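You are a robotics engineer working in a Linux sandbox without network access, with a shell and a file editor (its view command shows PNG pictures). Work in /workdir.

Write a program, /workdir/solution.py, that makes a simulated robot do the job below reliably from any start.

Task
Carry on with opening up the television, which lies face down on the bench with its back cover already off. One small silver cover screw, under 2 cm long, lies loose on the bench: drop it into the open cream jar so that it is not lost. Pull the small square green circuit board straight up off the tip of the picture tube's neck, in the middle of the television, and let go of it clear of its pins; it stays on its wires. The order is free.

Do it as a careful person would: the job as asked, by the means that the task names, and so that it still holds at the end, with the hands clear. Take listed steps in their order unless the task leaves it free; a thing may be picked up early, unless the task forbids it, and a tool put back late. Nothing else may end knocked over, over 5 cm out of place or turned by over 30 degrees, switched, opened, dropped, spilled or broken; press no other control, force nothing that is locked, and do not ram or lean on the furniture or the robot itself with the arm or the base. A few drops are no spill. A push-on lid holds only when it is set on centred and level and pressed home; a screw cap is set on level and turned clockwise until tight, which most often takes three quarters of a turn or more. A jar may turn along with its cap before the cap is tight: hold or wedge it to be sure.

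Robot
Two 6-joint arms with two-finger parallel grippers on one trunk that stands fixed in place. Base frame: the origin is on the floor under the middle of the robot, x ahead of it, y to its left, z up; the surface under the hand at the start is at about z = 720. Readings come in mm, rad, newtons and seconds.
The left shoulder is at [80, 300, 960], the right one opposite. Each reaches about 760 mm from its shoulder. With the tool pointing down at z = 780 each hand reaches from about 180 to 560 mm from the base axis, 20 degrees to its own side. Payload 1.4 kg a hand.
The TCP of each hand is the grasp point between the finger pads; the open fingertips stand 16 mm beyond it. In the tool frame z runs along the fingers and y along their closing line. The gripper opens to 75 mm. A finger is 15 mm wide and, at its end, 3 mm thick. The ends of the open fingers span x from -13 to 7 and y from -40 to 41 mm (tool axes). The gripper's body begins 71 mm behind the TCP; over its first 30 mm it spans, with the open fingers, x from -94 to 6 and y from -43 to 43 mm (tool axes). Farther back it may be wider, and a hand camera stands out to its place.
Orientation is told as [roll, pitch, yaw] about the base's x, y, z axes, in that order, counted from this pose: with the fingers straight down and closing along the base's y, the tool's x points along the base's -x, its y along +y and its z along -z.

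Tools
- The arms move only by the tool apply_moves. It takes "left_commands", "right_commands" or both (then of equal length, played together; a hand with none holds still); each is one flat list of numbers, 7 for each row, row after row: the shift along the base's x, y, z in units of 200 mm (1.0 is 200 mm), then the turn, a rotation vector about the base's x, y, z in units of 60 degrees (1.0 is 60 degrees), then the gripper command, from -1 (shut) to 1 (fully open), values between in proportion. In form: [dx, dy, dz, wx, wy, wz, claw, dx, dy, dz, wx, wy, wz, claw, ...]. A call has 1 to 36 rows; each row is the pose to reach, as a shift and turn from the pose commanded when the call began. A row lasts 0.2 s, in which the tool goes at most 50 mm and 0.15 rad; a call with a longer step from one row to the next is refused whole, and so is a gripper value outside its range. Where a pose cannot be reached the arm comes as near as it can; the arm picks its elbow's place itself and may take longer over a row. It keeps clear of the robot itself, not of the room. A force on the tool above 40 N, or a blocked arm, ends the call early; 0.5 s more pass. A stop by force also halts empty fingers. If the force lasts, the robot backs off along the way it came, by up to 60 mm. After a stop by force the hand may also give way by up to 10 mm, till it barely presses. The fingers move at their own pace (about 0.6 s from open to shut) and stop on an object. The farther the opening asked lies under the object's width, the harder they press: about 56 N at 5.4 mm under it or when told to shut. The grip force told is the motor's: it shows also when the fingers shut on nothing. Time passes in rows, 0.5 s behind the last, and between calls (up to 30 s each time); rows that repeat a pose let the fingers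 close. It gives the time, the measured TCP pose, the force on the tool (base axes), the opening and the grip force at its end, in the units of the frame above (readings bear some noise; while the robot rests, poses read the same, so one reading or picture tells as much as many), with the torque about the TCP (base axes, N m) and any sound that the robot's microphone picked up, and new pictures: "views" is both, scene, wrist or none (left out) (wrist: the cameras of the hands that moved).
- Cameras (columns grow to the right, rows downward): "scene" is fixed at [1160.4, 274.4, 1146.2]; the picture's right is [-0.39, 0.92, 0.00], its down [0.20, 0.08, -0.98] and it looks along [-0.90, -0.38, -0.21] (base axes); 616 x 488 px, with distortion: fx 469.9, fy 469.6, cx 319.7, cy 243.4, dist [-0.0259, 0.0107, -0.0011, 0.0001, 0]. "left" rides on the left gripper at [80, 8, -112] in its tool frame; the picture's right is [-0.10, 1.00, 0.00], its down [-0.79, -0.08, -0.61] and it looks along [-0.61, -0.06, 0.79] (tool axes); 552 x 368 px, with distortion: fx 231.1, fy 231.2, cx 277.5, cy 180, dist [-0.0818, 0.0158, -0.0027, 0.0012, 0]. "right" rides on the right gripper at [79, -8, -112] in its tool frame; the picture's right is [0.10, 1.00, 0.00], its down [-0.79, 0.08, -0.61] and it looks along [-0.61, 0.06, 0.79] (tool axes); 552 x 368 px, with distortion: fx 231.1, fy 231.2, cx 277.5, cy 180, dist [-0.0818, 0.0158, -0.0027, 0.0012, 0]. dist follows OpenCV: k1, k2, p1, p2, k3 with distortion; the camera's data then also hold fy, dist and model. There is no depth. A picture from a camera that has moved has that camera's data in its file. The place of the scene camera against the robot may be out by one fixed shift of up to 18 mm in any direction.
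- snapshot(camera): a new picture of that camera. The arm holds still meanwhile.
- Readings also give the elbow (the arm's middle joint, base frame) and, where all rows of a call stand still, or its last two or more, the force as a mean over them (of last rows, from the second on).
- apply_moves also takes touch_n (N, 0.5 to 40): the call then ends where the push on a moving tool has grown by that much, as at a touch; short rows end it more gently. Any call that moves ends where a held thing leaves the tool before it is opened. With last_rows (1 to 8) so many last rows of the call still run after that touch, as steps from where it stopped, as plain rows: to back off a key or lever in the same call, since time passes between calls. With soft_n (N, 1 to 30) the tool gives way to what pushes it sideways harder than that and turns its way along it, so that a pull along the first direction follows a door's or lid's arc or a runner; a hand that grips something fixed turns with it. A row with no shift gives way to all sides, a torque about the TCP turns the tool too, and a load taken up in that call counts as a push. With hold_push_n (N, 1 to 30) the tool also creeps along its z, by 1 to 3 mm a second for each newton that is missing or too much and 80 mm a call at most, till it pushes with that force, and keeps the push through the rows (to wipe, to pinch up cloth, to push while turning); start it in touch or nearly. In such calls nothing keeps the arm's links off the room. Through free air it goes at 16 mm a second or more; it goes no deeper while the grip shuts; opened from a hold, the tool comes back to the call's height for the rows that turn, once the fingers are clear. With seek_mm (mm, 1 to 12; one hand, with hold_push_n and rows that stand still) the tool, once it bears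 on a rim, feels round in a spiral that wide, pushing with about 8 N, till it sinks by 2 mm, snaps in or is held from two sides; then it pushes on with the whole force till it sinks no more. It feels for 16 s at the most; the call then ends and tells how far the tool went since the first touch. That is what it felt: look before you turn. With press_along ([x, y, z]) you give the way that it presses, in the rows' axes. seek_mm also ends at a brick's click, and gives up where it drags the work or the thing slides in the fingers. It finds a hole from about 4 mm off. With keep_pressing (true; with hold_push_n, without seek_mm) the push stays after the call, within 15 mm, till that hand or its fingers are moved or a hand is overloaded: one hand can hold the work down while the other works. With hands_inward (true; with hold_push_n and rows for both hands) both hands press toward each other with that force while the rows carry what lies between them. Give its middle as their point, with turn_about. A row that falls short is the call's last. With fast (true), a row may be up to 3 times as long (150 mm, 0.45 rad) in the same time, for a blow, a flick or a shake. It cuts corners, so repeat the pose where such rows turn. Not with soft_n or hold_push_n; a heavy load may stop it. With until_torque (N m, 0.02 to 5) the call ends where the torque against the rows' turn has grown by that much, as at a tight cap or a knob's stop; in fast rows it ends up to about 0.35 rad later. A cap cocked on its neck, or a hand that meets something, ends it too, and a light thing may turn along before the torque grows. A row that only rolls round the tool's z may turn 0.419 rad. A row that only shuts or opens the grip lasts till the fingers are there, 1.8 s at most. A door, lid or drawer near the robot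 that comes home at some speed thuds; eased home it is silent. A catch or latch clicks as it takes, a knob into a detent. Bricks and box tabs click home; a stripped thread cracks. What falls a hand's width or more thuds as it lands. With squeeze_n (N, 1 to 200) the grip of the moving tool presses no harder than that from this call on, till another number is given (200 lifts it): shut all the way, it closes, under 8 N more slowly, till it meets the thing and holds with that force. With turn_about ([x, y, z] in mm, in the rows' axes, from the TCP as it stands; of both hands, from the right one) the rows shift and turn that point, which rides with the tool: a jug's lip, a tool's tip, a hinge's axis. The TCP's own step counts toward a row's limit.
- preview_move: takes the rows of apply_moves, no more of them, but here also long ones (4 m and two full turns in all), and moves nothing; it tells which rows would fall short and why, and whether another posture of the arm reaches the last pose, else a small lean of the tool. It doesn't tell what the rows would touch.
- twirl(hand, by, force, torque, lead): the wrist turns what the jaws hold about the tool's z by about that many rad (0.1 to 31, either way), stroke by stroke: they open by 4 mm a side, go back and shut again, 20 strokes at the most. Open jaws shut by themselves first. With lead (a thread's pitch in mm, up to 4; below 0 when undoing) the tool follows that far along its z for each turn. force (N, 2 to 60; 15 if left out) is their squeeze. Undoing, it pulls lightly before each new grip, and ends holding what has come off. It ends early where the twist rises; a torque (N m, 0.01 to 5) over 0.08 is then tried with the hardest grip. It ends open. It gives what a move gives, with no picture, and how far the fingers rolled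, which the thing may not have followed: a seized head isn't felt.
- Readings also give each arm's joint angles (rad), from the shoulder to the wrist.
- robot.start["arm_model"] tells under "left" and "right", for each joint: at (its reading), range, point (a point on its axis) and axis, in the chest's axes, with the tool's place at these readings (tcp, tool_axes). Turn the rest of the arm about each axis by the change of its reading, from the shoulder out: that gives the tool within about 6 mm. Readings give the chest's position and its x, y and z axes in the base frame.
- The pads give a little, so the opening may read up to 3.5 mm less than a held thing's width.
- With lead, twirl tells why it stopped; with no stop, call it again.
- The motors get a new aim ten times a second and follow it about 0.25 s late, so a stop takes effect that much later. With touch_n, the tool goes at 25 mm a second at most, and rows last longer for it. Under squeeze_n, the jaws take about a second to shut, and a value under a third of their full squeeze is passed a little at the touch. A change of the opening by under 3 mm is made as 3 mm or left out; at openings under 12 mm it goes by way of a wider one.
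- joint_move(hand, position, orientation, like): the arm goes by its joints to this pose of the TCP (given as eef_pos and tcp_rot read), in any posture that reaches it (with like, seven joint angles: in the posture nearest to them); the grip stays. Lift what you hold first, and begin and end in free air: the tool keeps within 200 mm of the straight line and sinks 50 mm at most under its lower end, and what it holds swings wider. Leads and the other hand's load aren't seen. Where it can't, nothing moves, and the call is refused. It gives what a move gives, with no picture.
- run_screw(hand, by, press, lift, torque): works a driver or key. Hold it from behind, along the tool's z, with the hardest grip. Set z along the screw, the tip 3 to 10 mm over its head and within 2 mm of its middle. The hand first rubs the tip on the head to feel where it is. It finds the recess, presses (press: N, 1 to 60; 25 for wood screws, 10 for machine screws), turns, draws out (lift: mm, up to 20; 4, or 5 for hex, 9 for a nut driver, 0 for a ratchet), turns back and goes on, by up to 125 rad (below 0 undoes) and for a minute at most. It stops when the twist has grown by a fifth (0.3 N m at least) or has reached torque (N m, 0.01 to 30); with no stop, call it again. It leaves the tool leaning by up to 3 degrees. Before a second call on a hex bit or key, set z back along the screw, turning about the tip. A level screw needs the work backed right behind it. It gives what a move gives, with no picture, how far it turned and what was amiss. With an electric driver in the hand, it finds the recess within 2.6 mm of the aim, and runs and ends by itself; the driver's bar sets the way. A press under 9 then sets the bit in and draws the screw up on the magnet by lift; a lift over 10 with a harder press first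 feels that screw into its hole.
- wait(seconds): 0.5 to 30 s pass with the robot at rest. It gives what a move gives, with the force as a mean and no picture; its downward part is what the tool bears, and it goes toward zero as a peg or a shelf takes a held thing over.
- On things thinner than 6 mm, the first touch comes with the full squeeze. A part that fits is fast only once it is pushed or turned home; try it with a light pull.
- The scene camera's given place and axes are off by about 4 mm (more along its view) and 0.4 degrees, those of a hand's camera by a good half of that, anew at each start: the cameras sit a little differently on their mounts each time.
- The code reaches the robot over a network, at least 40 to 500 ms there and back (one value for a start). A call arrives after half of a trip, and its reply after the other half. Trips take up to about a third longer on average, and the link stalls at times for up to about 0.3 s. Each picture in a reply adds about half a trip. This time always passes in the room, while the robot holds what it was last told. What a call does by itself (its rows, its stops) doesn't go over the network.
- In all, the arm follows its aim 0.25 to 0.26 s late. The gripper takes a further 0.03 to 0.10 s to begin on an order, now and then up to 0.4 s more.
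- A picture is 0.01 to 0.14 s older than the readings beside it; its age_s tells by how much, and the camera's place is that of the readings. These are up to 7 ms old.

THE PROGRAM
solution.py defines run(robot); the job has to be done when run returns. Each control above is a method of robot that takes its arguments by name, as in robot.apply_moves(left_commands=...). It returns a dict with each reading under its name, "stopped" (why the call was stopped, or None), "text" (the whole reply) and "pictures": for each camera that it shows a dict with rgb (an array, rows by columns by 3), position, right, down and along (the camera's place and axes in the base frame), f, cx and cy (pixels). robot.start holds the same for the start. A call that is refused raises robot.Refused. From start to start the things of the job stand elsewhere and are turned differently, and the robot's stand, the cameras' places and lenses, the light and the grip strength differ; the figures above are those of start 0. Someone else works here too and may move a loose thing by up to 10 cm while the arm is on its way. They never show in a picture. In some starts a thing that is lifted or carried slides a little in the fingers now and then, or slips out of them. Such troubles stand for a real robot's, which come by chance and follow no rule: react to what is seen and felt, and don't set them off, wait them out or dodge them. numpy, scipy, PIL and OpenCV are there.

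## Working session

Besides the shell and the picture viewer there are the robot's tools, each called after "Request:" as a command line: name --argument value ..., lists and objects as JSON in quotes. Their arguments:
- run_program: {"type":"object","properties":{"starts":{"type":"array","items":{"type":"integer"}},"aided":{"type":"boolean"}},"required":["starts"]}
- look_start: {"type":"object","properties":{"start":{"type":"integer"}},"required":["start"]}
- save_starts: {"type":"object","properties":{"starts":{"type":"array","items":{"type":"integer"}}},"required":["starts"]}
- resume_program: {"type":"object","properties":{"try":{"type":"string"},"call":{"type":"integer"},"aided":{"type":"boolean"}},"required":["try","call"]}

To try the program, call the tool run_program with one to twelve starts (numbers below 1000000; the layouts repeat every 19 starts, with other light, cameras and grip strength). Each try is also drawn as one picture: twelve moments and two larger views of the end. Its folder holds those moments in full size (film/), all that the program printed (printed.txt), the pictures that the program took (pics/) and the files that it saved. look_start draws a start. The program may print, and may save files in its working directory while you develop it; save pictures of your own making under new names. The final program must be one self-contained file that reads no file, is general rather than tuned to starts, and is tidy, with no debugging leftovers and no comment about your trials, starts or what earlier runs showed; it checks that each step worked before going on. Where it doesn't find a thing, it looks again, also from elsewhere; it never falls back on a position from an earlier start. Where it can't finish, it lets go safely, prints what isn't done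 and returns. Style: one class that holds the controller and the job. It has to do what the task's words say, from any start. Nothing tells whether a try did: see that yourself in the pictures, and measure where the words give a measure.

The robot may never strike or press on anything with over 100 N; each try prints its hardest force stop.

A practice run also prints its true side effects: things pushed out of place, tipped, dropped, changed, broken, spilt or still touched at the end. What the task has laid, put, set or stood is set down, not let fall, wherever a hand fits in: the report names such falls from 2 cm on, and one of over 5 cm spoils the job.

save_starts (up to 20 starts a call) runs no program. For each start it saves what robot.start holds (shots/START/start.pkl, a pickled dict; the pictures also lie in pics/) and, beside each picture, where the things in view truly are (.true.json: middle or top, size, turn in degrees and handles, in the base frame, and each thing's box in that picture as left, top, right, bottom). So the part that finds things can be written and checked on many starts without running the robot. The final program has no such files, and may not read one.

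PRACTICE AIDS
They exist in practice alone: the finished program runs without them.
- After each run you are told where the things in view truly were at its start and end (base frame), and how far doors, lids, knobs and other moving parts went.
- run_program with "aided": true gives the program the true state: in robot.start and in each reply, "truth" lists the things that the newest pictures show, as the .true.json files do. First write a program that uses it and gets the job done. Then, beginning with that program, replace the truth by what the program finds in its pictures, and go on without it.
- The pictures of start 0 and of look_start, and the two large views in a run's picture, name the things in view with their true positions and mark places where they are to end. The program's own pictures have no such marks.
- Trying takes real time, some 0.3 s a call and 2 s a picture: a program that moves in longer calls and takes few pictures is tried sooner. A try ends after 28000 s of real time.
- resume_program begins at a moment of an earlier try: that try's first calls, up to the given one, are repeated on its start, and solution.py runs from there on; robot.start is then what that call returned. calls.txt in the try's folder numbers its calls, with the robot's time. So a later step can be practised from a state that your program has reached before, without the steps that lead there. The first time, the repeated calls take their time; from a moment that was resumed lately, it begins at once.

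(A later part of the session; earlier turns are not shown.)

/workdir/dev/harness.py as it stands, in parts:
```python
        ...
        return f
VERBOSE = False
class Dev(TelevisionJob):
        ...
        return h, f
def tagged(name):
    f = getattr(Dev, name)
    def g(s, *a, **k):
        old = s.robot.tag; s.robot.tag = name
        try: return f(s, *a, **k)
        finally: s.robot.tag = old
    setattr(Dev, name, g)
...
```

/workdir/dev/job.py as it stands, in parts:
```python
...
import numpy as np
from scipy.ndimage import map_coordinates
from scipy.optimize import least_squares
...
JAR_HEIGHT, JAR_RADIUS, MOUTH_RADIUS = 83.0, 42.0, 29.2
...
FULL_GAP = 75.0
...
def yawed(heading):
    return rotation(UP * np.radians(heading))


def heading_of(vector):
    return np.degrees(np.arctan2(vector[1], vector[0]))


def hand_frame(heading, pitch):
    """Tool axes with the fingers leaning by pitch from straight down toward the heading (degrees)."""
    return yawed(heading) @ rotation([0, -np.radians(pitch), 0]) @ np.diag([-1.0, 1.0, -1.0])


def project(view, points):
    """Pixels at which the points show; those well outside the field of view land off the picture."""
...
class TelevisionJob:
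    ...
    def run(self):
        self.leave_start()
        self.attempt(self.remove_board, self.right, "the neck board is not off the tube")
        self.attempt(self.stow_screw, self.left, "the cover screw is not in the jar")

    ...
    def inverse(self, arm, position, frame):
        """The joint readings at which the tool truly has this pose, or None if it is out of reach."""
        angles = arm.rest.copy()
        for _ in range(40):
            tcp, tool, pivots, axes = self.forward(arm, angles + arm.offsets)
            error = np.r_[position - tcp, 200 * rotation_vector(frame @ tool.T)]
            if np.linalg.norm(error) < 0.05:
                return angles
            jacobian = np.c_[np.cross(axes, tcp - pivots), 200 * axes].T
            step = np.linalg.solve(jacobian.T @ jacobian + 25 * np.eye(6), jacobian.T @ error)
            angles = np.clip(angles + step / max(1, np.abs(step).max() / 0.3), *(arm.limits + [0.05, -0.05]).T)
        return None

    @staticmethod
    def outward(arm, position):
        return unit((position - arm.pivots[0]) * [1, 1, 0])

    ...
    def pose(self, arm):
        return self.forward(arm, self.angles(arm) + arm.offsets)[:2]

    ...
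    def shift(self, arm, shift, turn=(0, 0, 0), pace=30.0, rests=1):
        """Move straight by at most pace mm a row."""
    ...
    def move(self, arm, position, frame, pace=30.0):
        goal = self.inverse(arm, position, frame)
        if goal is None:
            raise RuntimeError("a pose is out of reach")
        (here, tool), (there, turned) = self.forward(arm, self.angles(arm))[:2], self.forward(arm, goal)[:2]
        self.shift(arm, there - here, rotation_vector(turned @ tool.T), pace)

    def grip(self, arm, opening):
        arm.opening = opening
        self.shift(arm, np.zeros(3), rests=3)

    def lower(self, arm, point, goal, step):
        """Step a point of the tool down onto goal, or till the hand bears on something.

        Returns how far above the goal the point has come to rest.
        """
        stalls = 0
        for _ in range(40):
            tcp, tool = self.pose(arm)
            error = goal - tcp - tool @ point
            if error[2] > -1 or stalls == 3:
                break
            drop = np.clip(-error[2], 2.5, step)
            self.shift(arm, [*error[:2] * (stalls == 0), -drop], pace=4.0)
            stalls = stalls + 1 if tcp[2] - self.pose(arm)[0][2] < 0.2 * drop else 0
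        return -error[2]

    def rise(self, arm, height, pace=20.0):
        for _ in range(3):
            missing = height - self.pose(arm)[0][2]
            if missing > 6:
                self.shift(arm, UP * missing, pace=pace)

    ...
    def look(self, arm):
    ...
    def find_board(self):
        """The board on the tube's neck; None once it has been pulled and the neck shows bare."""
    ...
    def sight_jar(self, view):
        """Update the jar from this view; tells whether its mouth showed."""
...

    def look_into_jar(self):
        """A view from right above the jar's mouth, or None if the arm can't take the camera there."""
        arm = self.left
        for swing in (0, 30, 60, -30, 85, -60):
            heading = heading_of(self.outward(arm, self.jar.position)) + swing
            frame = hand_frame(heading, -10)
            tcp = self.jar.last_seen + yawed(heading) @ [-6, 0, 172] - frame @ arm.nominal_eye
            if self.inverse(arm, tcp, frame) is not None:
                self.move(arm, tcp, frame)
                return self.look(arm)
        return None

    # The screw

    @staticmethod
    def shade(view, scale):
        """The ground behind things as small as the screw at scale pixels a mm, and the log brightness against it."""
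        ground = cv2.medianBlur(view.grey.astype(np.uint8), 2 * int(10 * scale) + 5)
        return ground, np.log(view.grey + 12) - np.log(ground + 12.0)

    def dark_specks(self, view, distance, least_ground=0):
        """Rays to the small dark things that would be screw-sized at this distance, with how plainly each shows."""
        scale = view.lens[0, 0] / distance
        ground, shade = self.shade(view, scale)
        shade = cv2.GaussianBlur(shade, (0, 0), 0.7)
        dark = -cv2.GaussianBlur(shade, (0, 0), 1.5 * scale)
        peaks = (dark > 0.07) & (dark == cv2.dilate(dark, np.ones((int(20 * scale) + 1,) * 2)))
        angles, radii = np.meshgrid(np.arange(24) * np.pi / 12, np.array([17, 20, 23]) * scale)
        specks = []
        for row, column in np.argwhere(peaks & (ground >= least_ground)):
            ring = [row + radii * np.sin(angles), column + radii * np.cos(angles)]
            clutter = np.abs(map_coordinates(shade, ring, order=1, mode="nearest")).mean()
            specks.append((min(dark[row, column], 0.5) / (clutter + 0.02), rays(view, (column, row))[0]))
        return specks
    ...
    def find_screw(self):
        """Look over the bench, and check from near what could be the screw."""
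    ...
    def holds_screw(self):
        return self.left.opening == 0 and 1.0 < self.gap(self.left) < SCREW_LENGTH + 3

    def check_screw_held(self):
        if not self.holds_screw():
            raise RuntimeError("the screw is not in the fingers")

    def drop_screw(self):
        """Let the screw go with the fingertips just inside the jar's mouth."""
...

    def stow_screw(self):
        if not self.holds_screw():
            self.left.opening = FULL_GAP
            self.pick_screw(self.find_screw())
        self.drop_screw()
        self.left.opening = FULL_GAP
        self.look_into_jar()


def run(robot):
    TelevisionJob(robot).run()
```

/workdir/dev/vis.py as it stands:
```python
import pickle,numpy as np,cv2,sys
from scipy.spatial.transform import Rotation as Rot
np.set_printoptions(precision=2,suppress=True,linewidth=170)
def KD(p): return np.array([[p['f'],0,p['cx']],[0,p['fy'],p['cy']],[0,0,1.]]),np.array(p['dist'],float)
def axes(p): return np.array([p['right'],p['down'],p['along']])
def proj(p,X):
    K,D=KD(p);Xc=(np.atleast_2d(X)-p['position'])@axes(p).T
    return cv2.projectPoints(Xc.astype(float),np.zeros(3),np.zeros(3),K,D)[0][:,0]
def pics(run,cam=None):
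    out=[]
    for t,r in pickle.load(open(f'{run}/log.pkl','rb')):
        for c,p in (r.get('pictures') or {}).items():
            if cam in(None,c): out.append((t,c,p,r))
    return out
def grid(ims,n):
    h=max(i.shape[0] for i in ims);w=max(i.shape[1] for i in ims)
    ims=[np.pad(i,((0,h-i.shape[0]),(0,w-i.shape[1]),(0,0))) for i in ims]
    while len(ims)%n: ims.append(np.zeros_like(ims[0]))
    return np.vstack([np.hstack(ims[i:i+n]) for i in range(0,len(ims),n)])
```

View /workdir/dev/a.png

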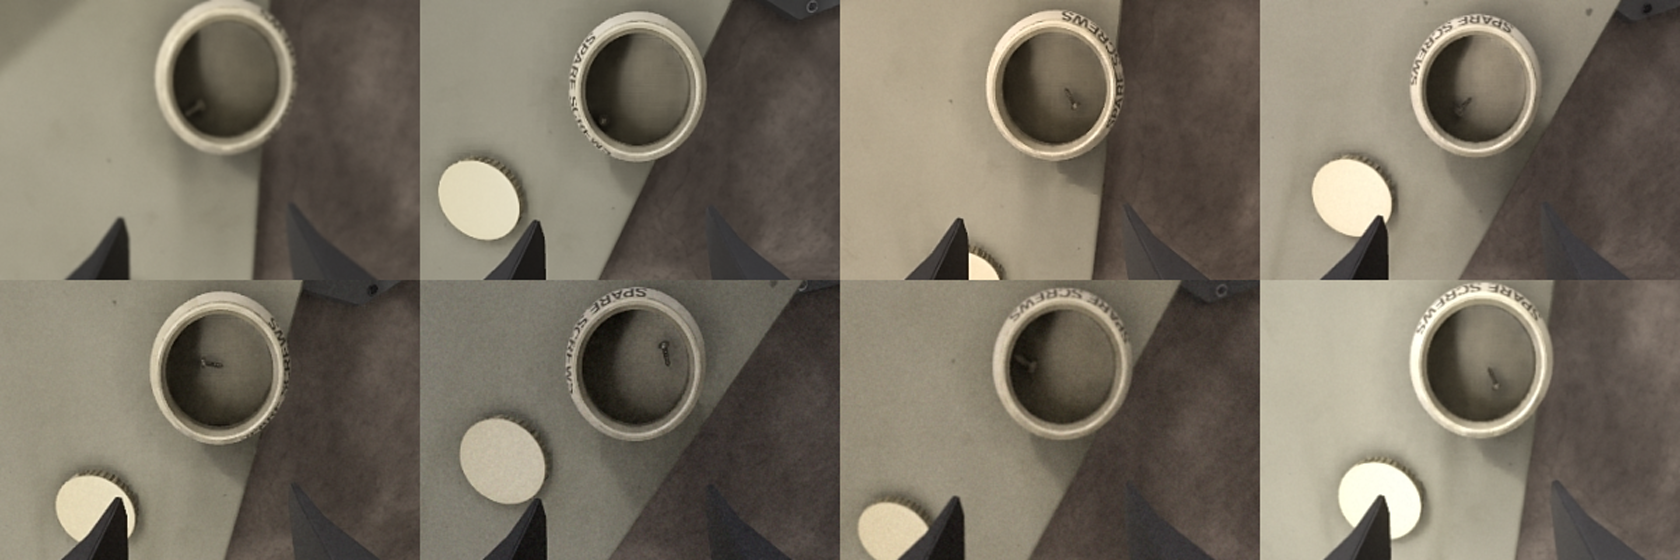

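View /workdir/runs/009_start21/film.png

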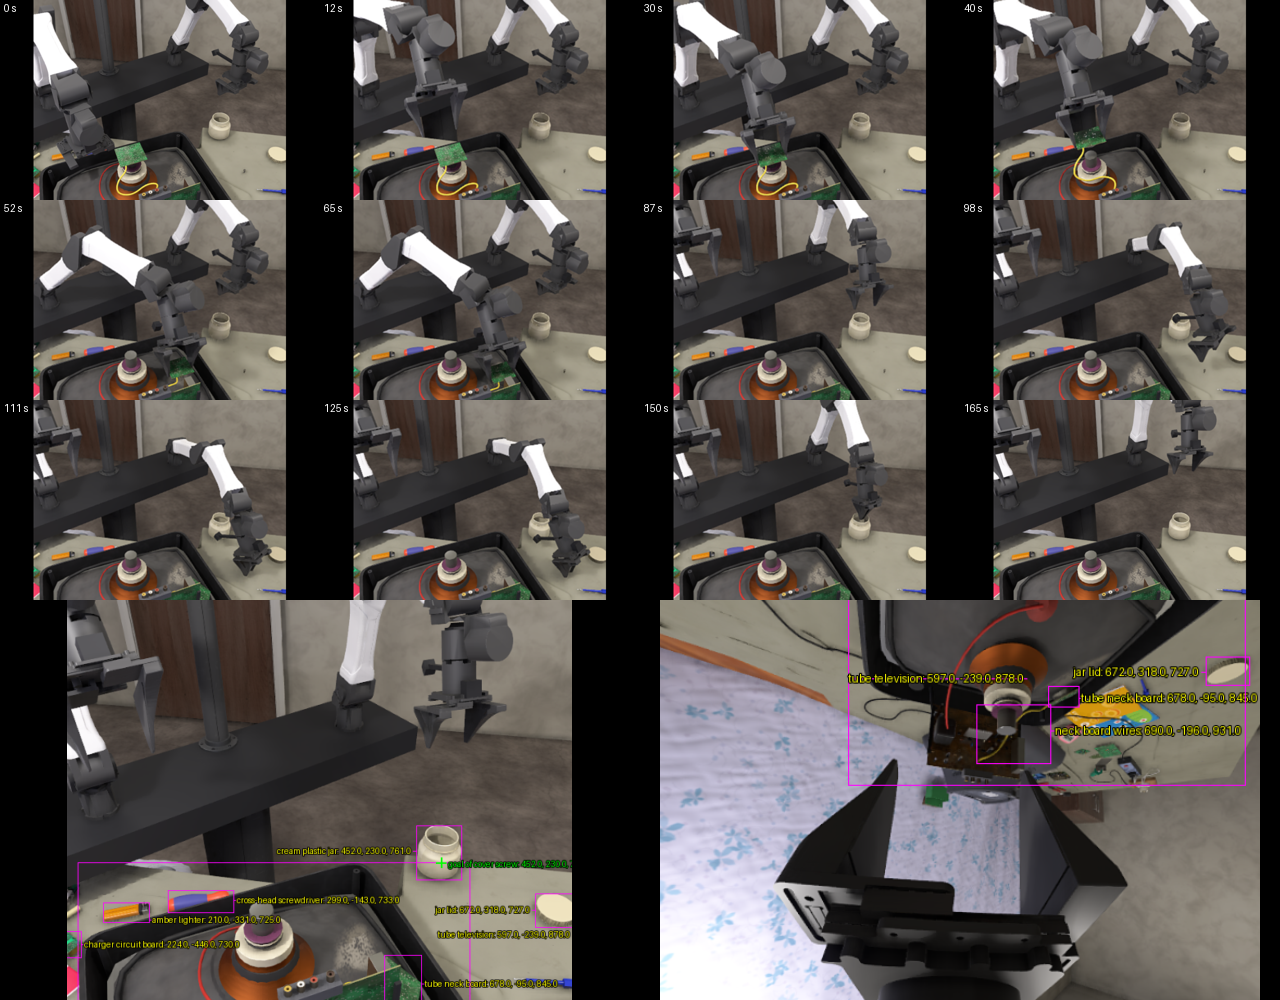

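```bash
cd /workdir/dev; python - <<'E'
s=open('job.py').read()
def rep(a,b,new):
    global s
    i=s.index(a);j=s.index(b,i);s=s[:i]+new+s[j:]
rep("        stalls = 0\n","    def rise(",'''        lag = 0
        for _ in range(40):
            tcp, tool = self.pose(arm)
            error = goal - tcp - tool @ point
            if error[2] > -1 or lag > 14:
                break
            drop = np.clip(-error[2], 2.5, step)
            self.shift(arm, [*error[:2] * (lag < 7), -drop], pace=4.0)
            lag = max(0, 0.9 * lag + drop - tcp[2] + self.pose(arm)[0][2])
        return -error[2]

''')
rep("    def look_into_jar(","    # The screw",'''    def look_into_jar(self):
        """A view from right above the jar that shows its mouth, or None."""
        arm = self.left
        for swing in (0, 30, 60, -30, 85, -60):
            heading = heading_of(self.outward(arm, self.jar.position)) + swing
            frame = hand_frame(heading, -10)
            tcp = self.jar.last_seen + yawed(heading) @ [-6, 0, 172] - frame @ arm.nominal_eye
            if self.inverse(arm, tcp, frame) is not None:
                self.move(arm, tcp, frame)
                view = self.look(arm)
                return view if self.sight_jar(view) else None
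        return None

    def jar_detail(self, view):
        across = np.stack(np.mgrid[-36:36:0.7, -36:36:0.7], -1)
        radius = np.linalg.norm(across, axis=-1, keepdims=True)
        inside = across * np.minimum(1, (MOUTH_RADIUS - 3) / radius)
        points = self.jar.last_seen + np.c_[inside.reshape(-1, 2), np.zeros(radius.size)]
        pixels = project(view, points).reshape(across.shape).astype(np.float32)
        floor = cv2.remap(cv2.GaussianBlur(view.grey, (0, 0), 0.8), pixels, None, cv2.INTER_LINEAR)
        detail = np.sqrt(floor + 5) - np.sqrt(median_filter(floor, 13) + 5)
        detail = np.sqrt(cv2.GaussianBlur(detail ** 2, (0, 0), 2.0))[radius[..., 0] < MOUTH_RADIUS - 4]
        return detail.max(), np.median(detail)

    def screw_in_jar(self):
        """Whether something small shows on the jar's plain floor."""
        view = self.look_into_jar()
        if view is None:
            return False
        peak, usual = self.jar_detail(view)
        return peak > 4 * usual

''')
s=s.replace("import map_coordinates","import map_coordinates, median_filter")
rep("    def stow_screw(","def run(robot)",'''    def stow_screw(self):
        if not self.holds_screw():
            self.left.opening = FULL_GAP
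            if self.pickup is not None and self.screw_in_jar():
                return
            self.pick_screw(self.find_screw())
        self.drop_screw()
        if not self.screw_in_jar():
            raise RuntimeError("the screw doesn't show in the jar")


''')
open('job.py','w').write(s)
h=open('harness.py').read()
h=h.replace("def tagged(name):",'''    def jar_detail(s, view):
        r = super().jar_detail(view); print('  in jar %.3f %.3f' % r); return r
    slips = 0
    def pick_screw(s, screw):
        super().pick_screw(screw)
        if s.slips < SLIPS:
            s.slips += 1; a = s.left; rs = np.random.RandomState(int(s.readings['t'] * 10))
            tcp, tool = s.pose(a); to = np.r_[screw.position[:2] + rs.uniform(-1, 1, 2) * 15, rs.uniform(770, 840)]
            s.move(a, to, tool); s.grip(a, 25); s.grip(a, 0); s.rise(a, 860); s.check_screw_held()
    def remove_board(s):
        if not SKIP_BOARD: return super().remove_board()
        s.seat = s.find_board()
SLIPS = 2; SKIP_BOARD = True
def tagged(name):''').replace("VERBOSE = False","VERBOSE = True")
open('harness.py','w').write(h)
E
cat job.py harness.py > ../solution.py
```

```text
(no output)
```

Request:
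run_program --starts '[41,45,50,55]' --aided true

```text
start 41: the program ran to its end; ended at 216 s after 143 calls; force stops 0; side effects: none; picture: runs/010_start41/film.png
truly, at the start (base frame, mm): cover screw middle [650.0, 85.0, 728.0], turned -45.0 degrees; tube neck board middle [577.0, -305.0, 987.0], turned -104.0 degrees; cross-head screwdriver middle [299.0, -213.0, 733.0], turned 69.0 degrees; cream plastic jar middle [517.0, 217.0, 761.0], turned 76.0 degrees; tube television middle [597.0, -310.0, 878.0], turned -104.0 degrees; neck board wires middle [657.0, -335.0, 979.0]; charger circuit board middle [224.0, -516.0, 730.0], turned -160.0 degrees; glue tube middle [257.0, -546.0, 734.0], turned -70.0 degrees; jar lid middle [672.0, 247.0, 727.0], turned -135.0 degrees; red battery middle [321.0, -577.0, 725.0], turned 28.0 degrees; glue tube cap middle [200.0, -567.0, 745.0], turned -70.0 degrees; long circuit board middle [209.0, -568.0, 731.0], turned 168.0 degrees; insulating tape roll middle [374.0, -635.0, 729.0], turned -135.0 degrees; paper tape roll middle [309.0, -644.0, 726.0], turned -115.0 degrees; hot-melt glue stick middle [186.0, -588.0, 725.0], turned 108.0 degrees; broken circuit board middle [170.0, -597.0, 736.0], turned 37.0 degrees
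truly, at the end (base frame, mm): screw jar top [517.0, 217.0, 724.0], turned 76.0 degrees; tube neck board middle [577.0, -305.0, 987.0], turned -104.0 degrees; cream plastic jar middle [517.0, 217.0, 761.0], turned 76.0 degrees; neck board wires middle [657.0, -335.0, 979.0]; jar lid middle [672.0, 247.0, 727.0], turned -135.0 degrees; tube television middle [597.0, -310.0, 878.0], turned -104.0 degrees; cross-head screwdriver middle [299.0, -213.0, 733.0], turned 69.0 degrees
truly, parts that move: yellow notebook cover turns from 0 (shut) to 180 (open) degrees: -0 at the start, -0 to -0 on the way, -0 at the end; blue notebook cover turns from 0 (shut) to 180 (open) degrees: -0 at the start, -0 to -0 on the way, -0 at the end; timer start key slides from 0 (shut) to 2 (open) mm: -0 at the start, -0 to -0 on the way, -0 at the end; timer second key slides from 0 (shut) to 2 (open) mm: -0 at the start, -0 to -0 on the way, -0 at the end; timer minute key slides from 0 (shut) to 2 (open) mm: -0 at the start, -0 to -0 on the way, -0 at the end; lighter spark wheel turns from 0 (shut) to 360 (open) degrees: 0 at the start, 0 to 0 on the way, 0 at the end; lighter gas lever slides from 0 (shut) to 2 (open) mm: -0 at the start, -0 to -0 on the way, -0 at the end
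  plan [653.7  78.4 727.4] None az -10 pitch 40 room 37
  screw [-0.9 -5.9  0.6] m0.75 None
  screw [ 1.6 -7.   1.1] m0.80 None
  plan [651.2  77.9 728.7] None az -11 pitch 40 room 37
  screw [ 1.5 -4.4  0.3] m0.65 None
  screw [ 2.  -3.1  0.5] m0.81 None
  lower pick_screw [-3.   0.4  0.5] steps 8 z 739 F [-6.6, 2.6, 2.9]
  #28 grip 6.6 49.9
  #33 grip 0.0 38.8
left hand: the screw is not in the fingers
  plan [660.3  90.3 727. ] None az -4 pitch 40 room 41
  screw [-0.5 -1.8  0.9] m0.92 -104
  screw [-1.1 -1.9  0.7] m0.88 -100
  plan [663.   88.2 723.9] -100 az 21 pitch 50 room 59
  screw [-1.8 -0.6  1.5] m0.82 -105
  screw [-3.7 -1.8  4.9] m0.84 None
  lower pick_screw [ 3.  -0.6  4.3] steps 10 z 741 F [-8.2, 3.9, 5.8]
  #61 grip 6.3 50.1
  #66 grip 0.0 35.7
left hand: the screw is not in the fingers
  plan [662.4  83.7 727.7] None az -5 pitch 45 room 46
  screw [-2.9 -3.2  7. ] m0.93 None
  screw [-3.9 -2.7  6.5] m0.81 None
  plan [660.3  82.2 729.9] None az -10 pitch 40 room 35
  screw [ 2.7 -1.1  1.7] m0.88 -135
  screw [ 2.5 -3.   2. ] m0.86 -141
  lower pick_screw [-1.   0.7  6.9] steps 10 z 740 F [-12.2, 3.6, 8.3]
  #94 grip 6.3 49.9
  lower drop_screw [ 2.4  1.8 -0.9] steps 4 z 814 F [-0.7, -1.1, 1.8]
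left hand: the screw doesn't show in the jar
  plan [615.9  11.1 728.4] None az -42 pitch 40 room 38
left hand: there is no clear way to the screw
  plan [620.4   7.6 730. ] None az -43 pitch 40 room 35
  plan [459.3  55.1 724.5] None az -47 pitch 25 room 35
  screw [ -60.2 -177.     3.8] m0.65 None
  plan [642.4 244.9 729.3] None az -65 pitch 50 room 28
left hand: a pose is out of reach
  plan [621.3  15.7 728.4] None az -37 pitch 40 room 38
  screw [ 123.9 -229.7   -1.1] m0.90 -154
left hand: there is no clear way to the screw
Not done: the cover screw is not in the jar.
t 216.3 calls 144

start 45: the program ran to its end; ended at 47 s after 38 calls; force stops 0; side effects: none; picture: runs/010_start45/film.png
truly, at the start (base frame, mm): cover screw middle [580.0, 156.0, 728.0], turned -45.0 degrees; screw jar top [423.0, 255.0, 724.0], turned -107.0 degrees; tube neck board middle [507.0, -234.0, 987.0], turned -104.0 degrees; cream plastic jar middle [423.0, 255.0, 761.0], turned -107.0 degrees; cross-head screwdriver middle [229.0, -143.0, 733.0], turned 69.0 degrees; tube television middle [526.0, -239.0, 878.0], turned -104.0 degrees; glue tube middle [186.0, -475.0, 734.0], turned -70.0 degrees; jar lid middle [601.0, 318.0, 727.0], turned -135.0 degrees; red battery middle [250.0, -507.0, 725.0], turned 28.0 degrees; neck board wires middle [586.0, -264.0, 979.0]; long circuit board middle [139.0, -498.0, 731.0], turned 168.0 degrees; insulating tape roll middle [303.0, -564.0, 729.0], turned -135.0 degrees; paper tape roll middle [239.0, -574.0, 726.0], turned -115.0 degrees; hot-melt glue stick middle [116.0, -517.0, 725.0], turned 108.0 degrees; broken circuit board middle [99.0, -527.0, 736.0], turned 37.0 degrees; terminal circuit board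 middle [17.0, -442.0, 731.0], turned -41.0 degrees
truly, at the end (base frame, mm): cover screw middle [594.0, 167.0, 723.0], turned -13.0 degrees; screw jar top [423.0, 255.0, 724.0], turned -107.0 degrees; tube neck board middle [507.0, -234.0, 987.0], turned -104.0 degrees; cream plastic jar middle [423.0, 255.0, 761.0], turned -107.0 degrees; neck board wires middle [586.0, -264.0, 979.0]; jar lid middle [601.0, 318.0, 727.0], turned -135.0 degrees; tube television middle [526.0, -239.0, 878.0], turned -104.0 degrees; blue mains tester middle [700.0, 183.0, 727.0], turned -132.0 degrees
truly, parts that move: yellow notebook cover turns from 0 (shut) to 180 (open) degrees: -0 at the start, -0 to -0 on the way, -0 at the end; blue notebook cover turns from 0 (shut) to 180 (open) degrees: -0 at the start, -0 to -0 on the way, -0 at the end
  plan [579.  162.2 725.7] None az 5 pitch 25 room 43
  screw [ 5.1  5.4 -1.2] m0.86 None
  screw [ 8.9  6.9 -0.6] m0.73 None
  plan [588.7 162.4 727.1] None az 0 pitch 25 room 36
  screw [13.5  8.2 -0.9] m0.69 None
  screw [16.6  4.9 -0.8] m0.85 None
  lower pick_screw [-1.4  0.9  0.7] steps 8 z 739 F [-7.5, 2.1, 0.9]
  #28 grip 6.5 55.5
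  #33 grip 0.0 37.1
left hand: the screw is not in the fingers
  NEW jar [-14.7   5.3  -3.4]
  in jar 0.671 0.066
t 47.1 calls 39

start 50: the program ran to its end; ended at 208 s after 131 calls; force stops 0; side effects: none; picture: runs/010_start50/film.png
truly, at the start (base frame, mm): cover screw middle [615.0, 49.0, 728.0], turned -45.0 degrees; screw jar top [407.0, 93.0, 724.0], turned -77.0 degrees; tube neck board middle [542.0, -340.0, 987.0], turned -104.0 degrees; tube television middle [561.0, -345.0, 878.0], turned -104.0 degrees; cross-head screwdriver middle [264.0, -249.0, 733.0], turned 69.0 degrees; cream plastic jar middle [407.0, 93.0, 761.0], turned -77.0 degrees; neck board wires middle [621.0, -370.0, 979.0]; jar lid middle [636.0, 212.0, 727.0], turned -135.0 degrees; amber lighter middle [174.0, -437.0, 725.0], turned 71.0 degrees; long circuit board middle [174.0, -604.0, 731.0], turned 168.0 degrees; hot-melt glue stick middle [151.0, -623.0, 725.0], turned 108.0 degrees; blue mains tester middle [735.0, 77.0, 727.0], turned -132.0 degrees
truly, at the end (base frame, mm): 
truly, parts that move: yellow notebook cover turns from 0 (shut) to 180 (open) degrees: -0 at the start, -0 to -0 on the way, -0 at the end; blue notebook cover turns from 0 (shut) to 180 (open) degrees: -0 at the start, -0 to -0 on the way, -0 at the end
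  plan [609.3  42.  728.7] None az -35 pitch 35 room 44
  screw [-1.  -3.3  0.6] m0.77 None
  screw [ 1.6 -3.9  1.1] m0.81 None
  plan [616.2  44.8 728.9] None az -30 pitch 35 room 35
  screw [ 5.7 -2.  -4.7] m0.71 148
  screw [4.9 0.3 1.2] m0.76 None
  lower pick_screw [ 2.  -0.3  0.5] steps 7 z 740 F [-5.8, 2.2, 1.5]
  #27 grip 6.4 60.3
  #32 grip 0.0 45.7
left hand: the screw is not in the fingers
  plan [632.6  66.3 726.1] None az -22 pitch 35 room 37
  screw [ 3.  -0.  -0.2] m0.89 60
  screw [ 3.4 -0.4  0.1] m0.89 -119
  plan [635.3  63.7 722.9] -119 az 18 pitch 45 room 41
  screw [0.9 1.4 4.1] m0.76 None
  screw [2.4 1.  4.3] m0.76 None
  lower pick_screw [ 2.1 -1.4  1.8] steps 15 z 738 F [-8.9, 4.2, 7.6]
  #64 grip 2.2 59.9
  #68 pick_screw ['heard: thud']
  #69 grip 0.0 44.3
left hand: the screw is not in the fingers
  plan [648.2  56.3 724.7] None az -23 pitch 40 room 45
  screw [ 7.1 -0.8 -0.2] m0.89 -141
  screw [1.5 0.1 4.1] m0.86 None
  plan [644.1  54.  727.5] None az -23 pitch 40 room 42
  screw [-0.   3.1  3.6] m0.92 None
  screw [ 5.3  0.2 -0.3] m0.86 -147
  lower pick_screw [ 3.5 -2.2  6.9] steps 11 z 738 F [-9.0, 3.6, 7.8]
  #97 grip 0.0 45.4
left hand: the screw is not in the fingers
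  plan [634.7  53.5 726. ] None az -28 pitch 40 room 43
  screw [ 4.  -4.1 -0.2] m0.90 44
  screw [-1.6 -0.2  4.7] m0.89 None
  plan [631.8  51.  728.1] None az -29 pitch 40 room 40
  screw [0.8 4.2 4.3] m0.90 None
  screw [ 5.3  0.4 -0.2] m0.88 -139
  lower pick_screw [ 5.8 -2.2  6.9] steps 11 z 738 F [-4.0, 2.4, 5.0]
  #126 grip 0.0 46.3
left hand: the screw is not in the fingers
  in jar 0.248 0.054
t 207.7 calls 132

start 55: the program ran to its end; ended at 200 s after 115 calls; force stops 0; side effects: none; picture: runs/010_start55/film.png
truly, at the start (base frame, mm): cover screw middle [650.0, 156.0, 728.0], turned -45.0 degrees; tube neck board middle [577.0, -234.0, 987.0], turned -104.0 degrees; cream plastic jar middle [484.0, 236.0, 761.0], turned -29.0 degrees; cross-head screwdriver middle [299.0, -143.0, 733.0], turned 69.0 degrees; tube television middle [597.0, -239.0, 878.0], turned -104.0 degrees; amber lighter middle [210.0, -331.0, 725.0], turned 71.0 degrees; charger circuit board middle [224.0, -446.0, 730.0], turned -160.0 degrees; glue tube middle [257.0, -475.0, 734.0], turned -70.0 degrees; red battery middle [321.0, -507.0, 725.0], turned 28.0 degrees; neck board wires middle [657.0, -264.0, 979.0]; insulating tape roll middle [374.0, -564.0, 729.0], turned -135.0 degrees; jar lid middle [672.0, 318.0, 727.0], turned -135.0 degrees; paper tape roll middle [309.0, -574.0, 726.0], turned -115.0 degrees; hot-melt glue stick middle [186.0, -517.0, 725.0], turned 108.0 degrees; terminal circuit board middle [87.0, -442.0, 731.0], turned -41.0 degrees; blue mains tester middle [770.0, 183.0, 727.0], turned -132.0 degrees
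truly, at the end (base frame, mm): cover screw middle [650.0, 167.0, 723.0], turned -36.0 degrees; screw jar top [484.0, 236.0, 724.0], turned -29.0 degrees; tube neck board middle [577.0, -234.0, 987.0], turned -104.0 degrees; cream plastic jar middle [484.0, 236.0, 761.0], turned -29.0 degrees; neck board wires middle [657.0, -264.0, 979.0]; jar lid middle [672.0, 318.0, 727.0], turned -135.0 degrees; tube television middle [597.0, -239.0, 878.0], turned -104.0 degrees; cross-head screwdriver middle [299.0, -143.0, 733.0], turned 69.0 degrees; amber lighter middle [210.0, -331.0, 725.0], turned 71.0 degrees; charger circuit board middle [224.0, -446.0, 730.0], turned -160.0 degrees
truly, parts that move: yellow notebook cover turns from 0 (shut) to 180 (open) degrees: -0 at the start, -0 to -0 on the way, -0 at the end; blue notebook cover turns from 0 (shut) to 180 (open) degrees: -0 at the start, -0 to -0 on the way, -0 at the end
  plan [662.3 159.  727.1] None az 12 pitch 40 room 43
  screw [13.4  9.8 -0.7] m0.80 None
  screw [18.3 10.9 -4.7] m0.64 -160
  plan [668.2 165.9 722.7] -160 az 18 pitch 40 room 53
  screw [19.3 16.7  0.5] m0.78 None
  screw [20.  16.9 -0.2] m0.77 None
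  lower pick_screw [-0.8  0.1  0.3] steps 10 z 738 F [-7.4, 2.5, 4.2]
  #30 grip 6.3 58.1
  #34 pick_screw ['heard: thud']
  #35 grip 0.0 41.6
left hand: the screw is not in the fingers
  plan [660.3 185.9 722.8] None az 19 pitch 40 room 42
  screw [13.  15.7  4.1] m0.81 None
  screw [15.6 13.7  3.1] m0.79 None
  plan [665.5 181.8 726.6] None az 19 pitch 40 room 47
  screw [17.5 17.8  4.1] m0.67 None
left hand: the screw is no longer where it was
  plan [666.4 185.8 722.4] None az 19 pitch 40 room 46
  screw [17.2 19.1  4.2] m0.79 None
  screw [20.2 17.2  3.9] m0.64 None
  plan [669.9 185.1 727. ] None az 14 pitch 40 room 36
  screw [19.3 19.1  3.9] m0.72 None
left hand: the screw is no longer where it was
  plan [665.6 189.6 723.6] None az 20 pitch 40 room 44
  screw [20.9 18.7  5. ] m0.74 None
  screw [21.8 18.8 -1.7] m0.64 -158
  plan [672.8 186.  722.4] -158 az 19 pitch 40 room 49
  screw [22.7 18.8 -0.6] m0.68 -161
left hand: the screw is no longer where it was
  plan [667.6 184.6 722.8] None az 14 pitch 40 room 35
  screw [19.1 19.7  4.9] m0.78 None
  screw [23.5 17.5 -2.1] m0.67 -162
  plan [674.1 185.6 722. ] -162 az 14 pitch 40 room 37
left hand: the screw is no longer where it was
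  plan [665.7 183.6 722.6] None az 14 pitch 40 room 35
  screw [20.8 19.2 -0.6] m0.67 -154
left hand: there is no clear way to the screw
Not done: the cover screw is not in the jar.
t 200.3 calls 116
```

```bash
cd /workdir/dev; cat > t6.py <<'E'
from vis import pics,grid,proj
import numpy as np,cv2,glob,sys
ims=[];jars=[]
for run in sorted(glob.glob('../runs/010_*')):
    n=0
    for t,c,p,r in pics(run,'left'):
        T={x['name']:x for x in r.get('truth',[])}
        if t in('inspect','pick_screw') and 'cover screw' in T and T['cover screw']['centre'][2]<726:
            b=T['cover screw']['box'];q=((b[0]+b[2])/2,(b[1]+b[3])/2)
            im=cv2.resize(cv2.getRectSubPix(np.ascontiguousarray(p['rgb'][...,::-1]),(56,56),q),(168,168),interpolation=cv2.INTER_CUBIC)
            cv2.putText(im,'%s z%d'%(run[-2:],r['left_eef_pos'][2]),(2,12),0,.4,(0,255,255),1);ims.append(im)
        if t in('look_into_jar',): jars.append(p['rgb'][:200,110:446,::-1])
cv2.imwrite('a.png',grid(ims,10));cv2.imwrite('b.png',grid(jars,5))
E
python t6.py
```

```text
Traceback (most recent call last):
  File "/workdir/dev/t6.py", line 9, in <module>
    b=T['cover screw']['box'];q=((b[0]+b[2])/2,(b[1]+b[3])/2)
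      ~~~~~~~~~~~~~~~~^^^^^^^
KeyError: 'box'
```

View /workdir/dev/a.png

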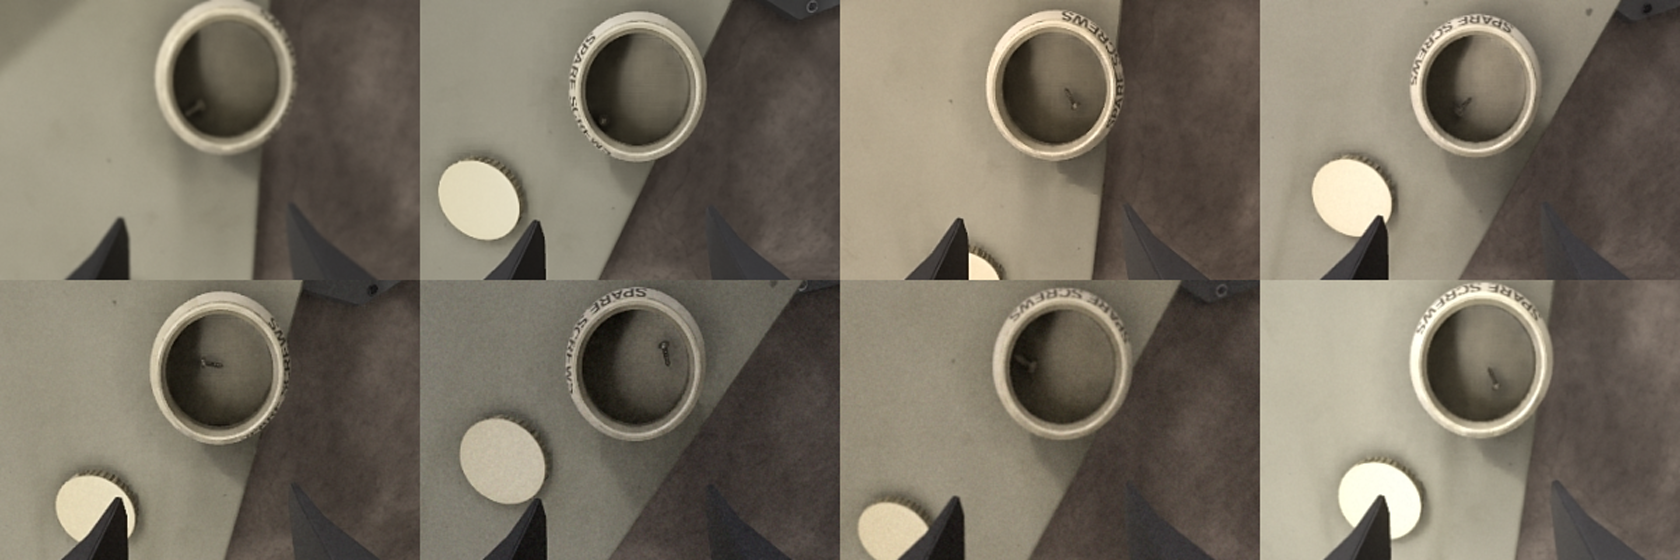

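View /workdir/dev/b.png

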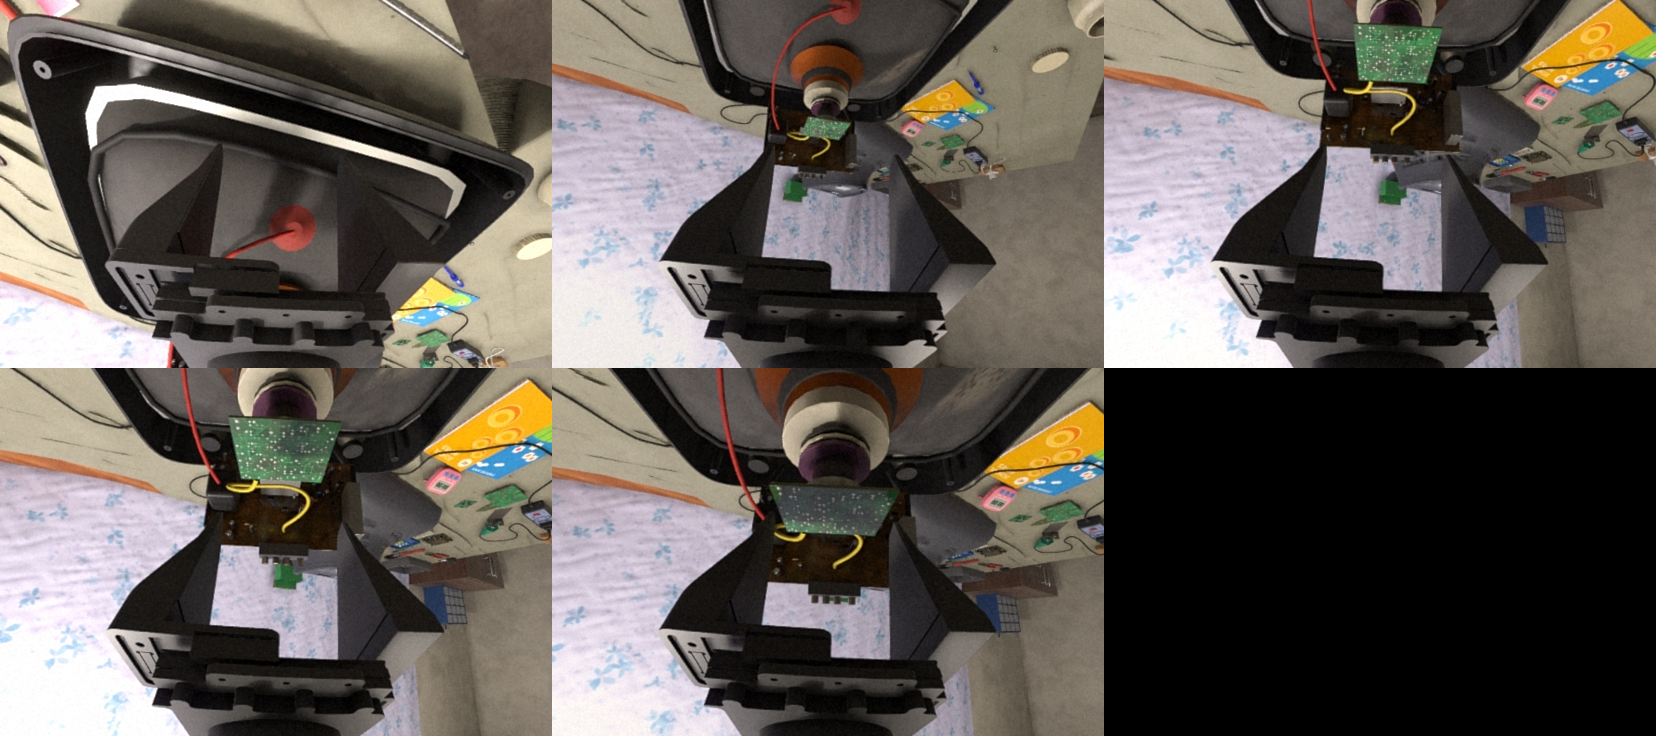

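```bash
cd /workdir/dev; cat > t6.py <<'E'
from vis import pics,grid,proj
import numpy as np,cv2,glob,sys
ims=[];jars=[]
for run in sorted(glob.glob('../runs/010_*')):
    n=0
    for t,c,p,r in pics(run,'left'):
        T={x['name']:x for x in r.get('truth',[])}
        if t in('inspect','pick_screw') and 'cover screw' in T and T['cover screw']['centre'][2]<726:
            q=proj(p,np.array(T['cover screw']['centre']))[0]
            g=p['rgb'].mean(2).astype(np.uint8);D=cv2.GaussianBlur(np.log(cv2.medianBlur(g,31)+12.)-np.log(g+12.),(0,0),2.5)
            V,U=np.indices(D.shape);D[np.hypot(U-q[0],V-q[1])>38]=-1;v,u=np.unravel_index(D.argmax(),D.shape)
            im=cv2.resize(cv2.getRectSubPix(np.ascontiguousarray(p['rgb'][...,::-1]),(56,56),(float(u),float(v))),(150,150),interpolation=cv2.INTER_CUBIC)
            cv2.putText(im,'%s z%d'%(run[-2:],r['left_eef_pos'][2]),(2,12),0,.4,(0,255,255),1);ims.append(im)
        if t in('look_into_jar',): jars.append(p['rgb'][:200,110:446,::-1])
cv2.imwrite('a.png',grid(ims,10));cv2.imwrite('b.png',grid(jars[::2],5))
E
python t6.py
```

```text
(no output)
```

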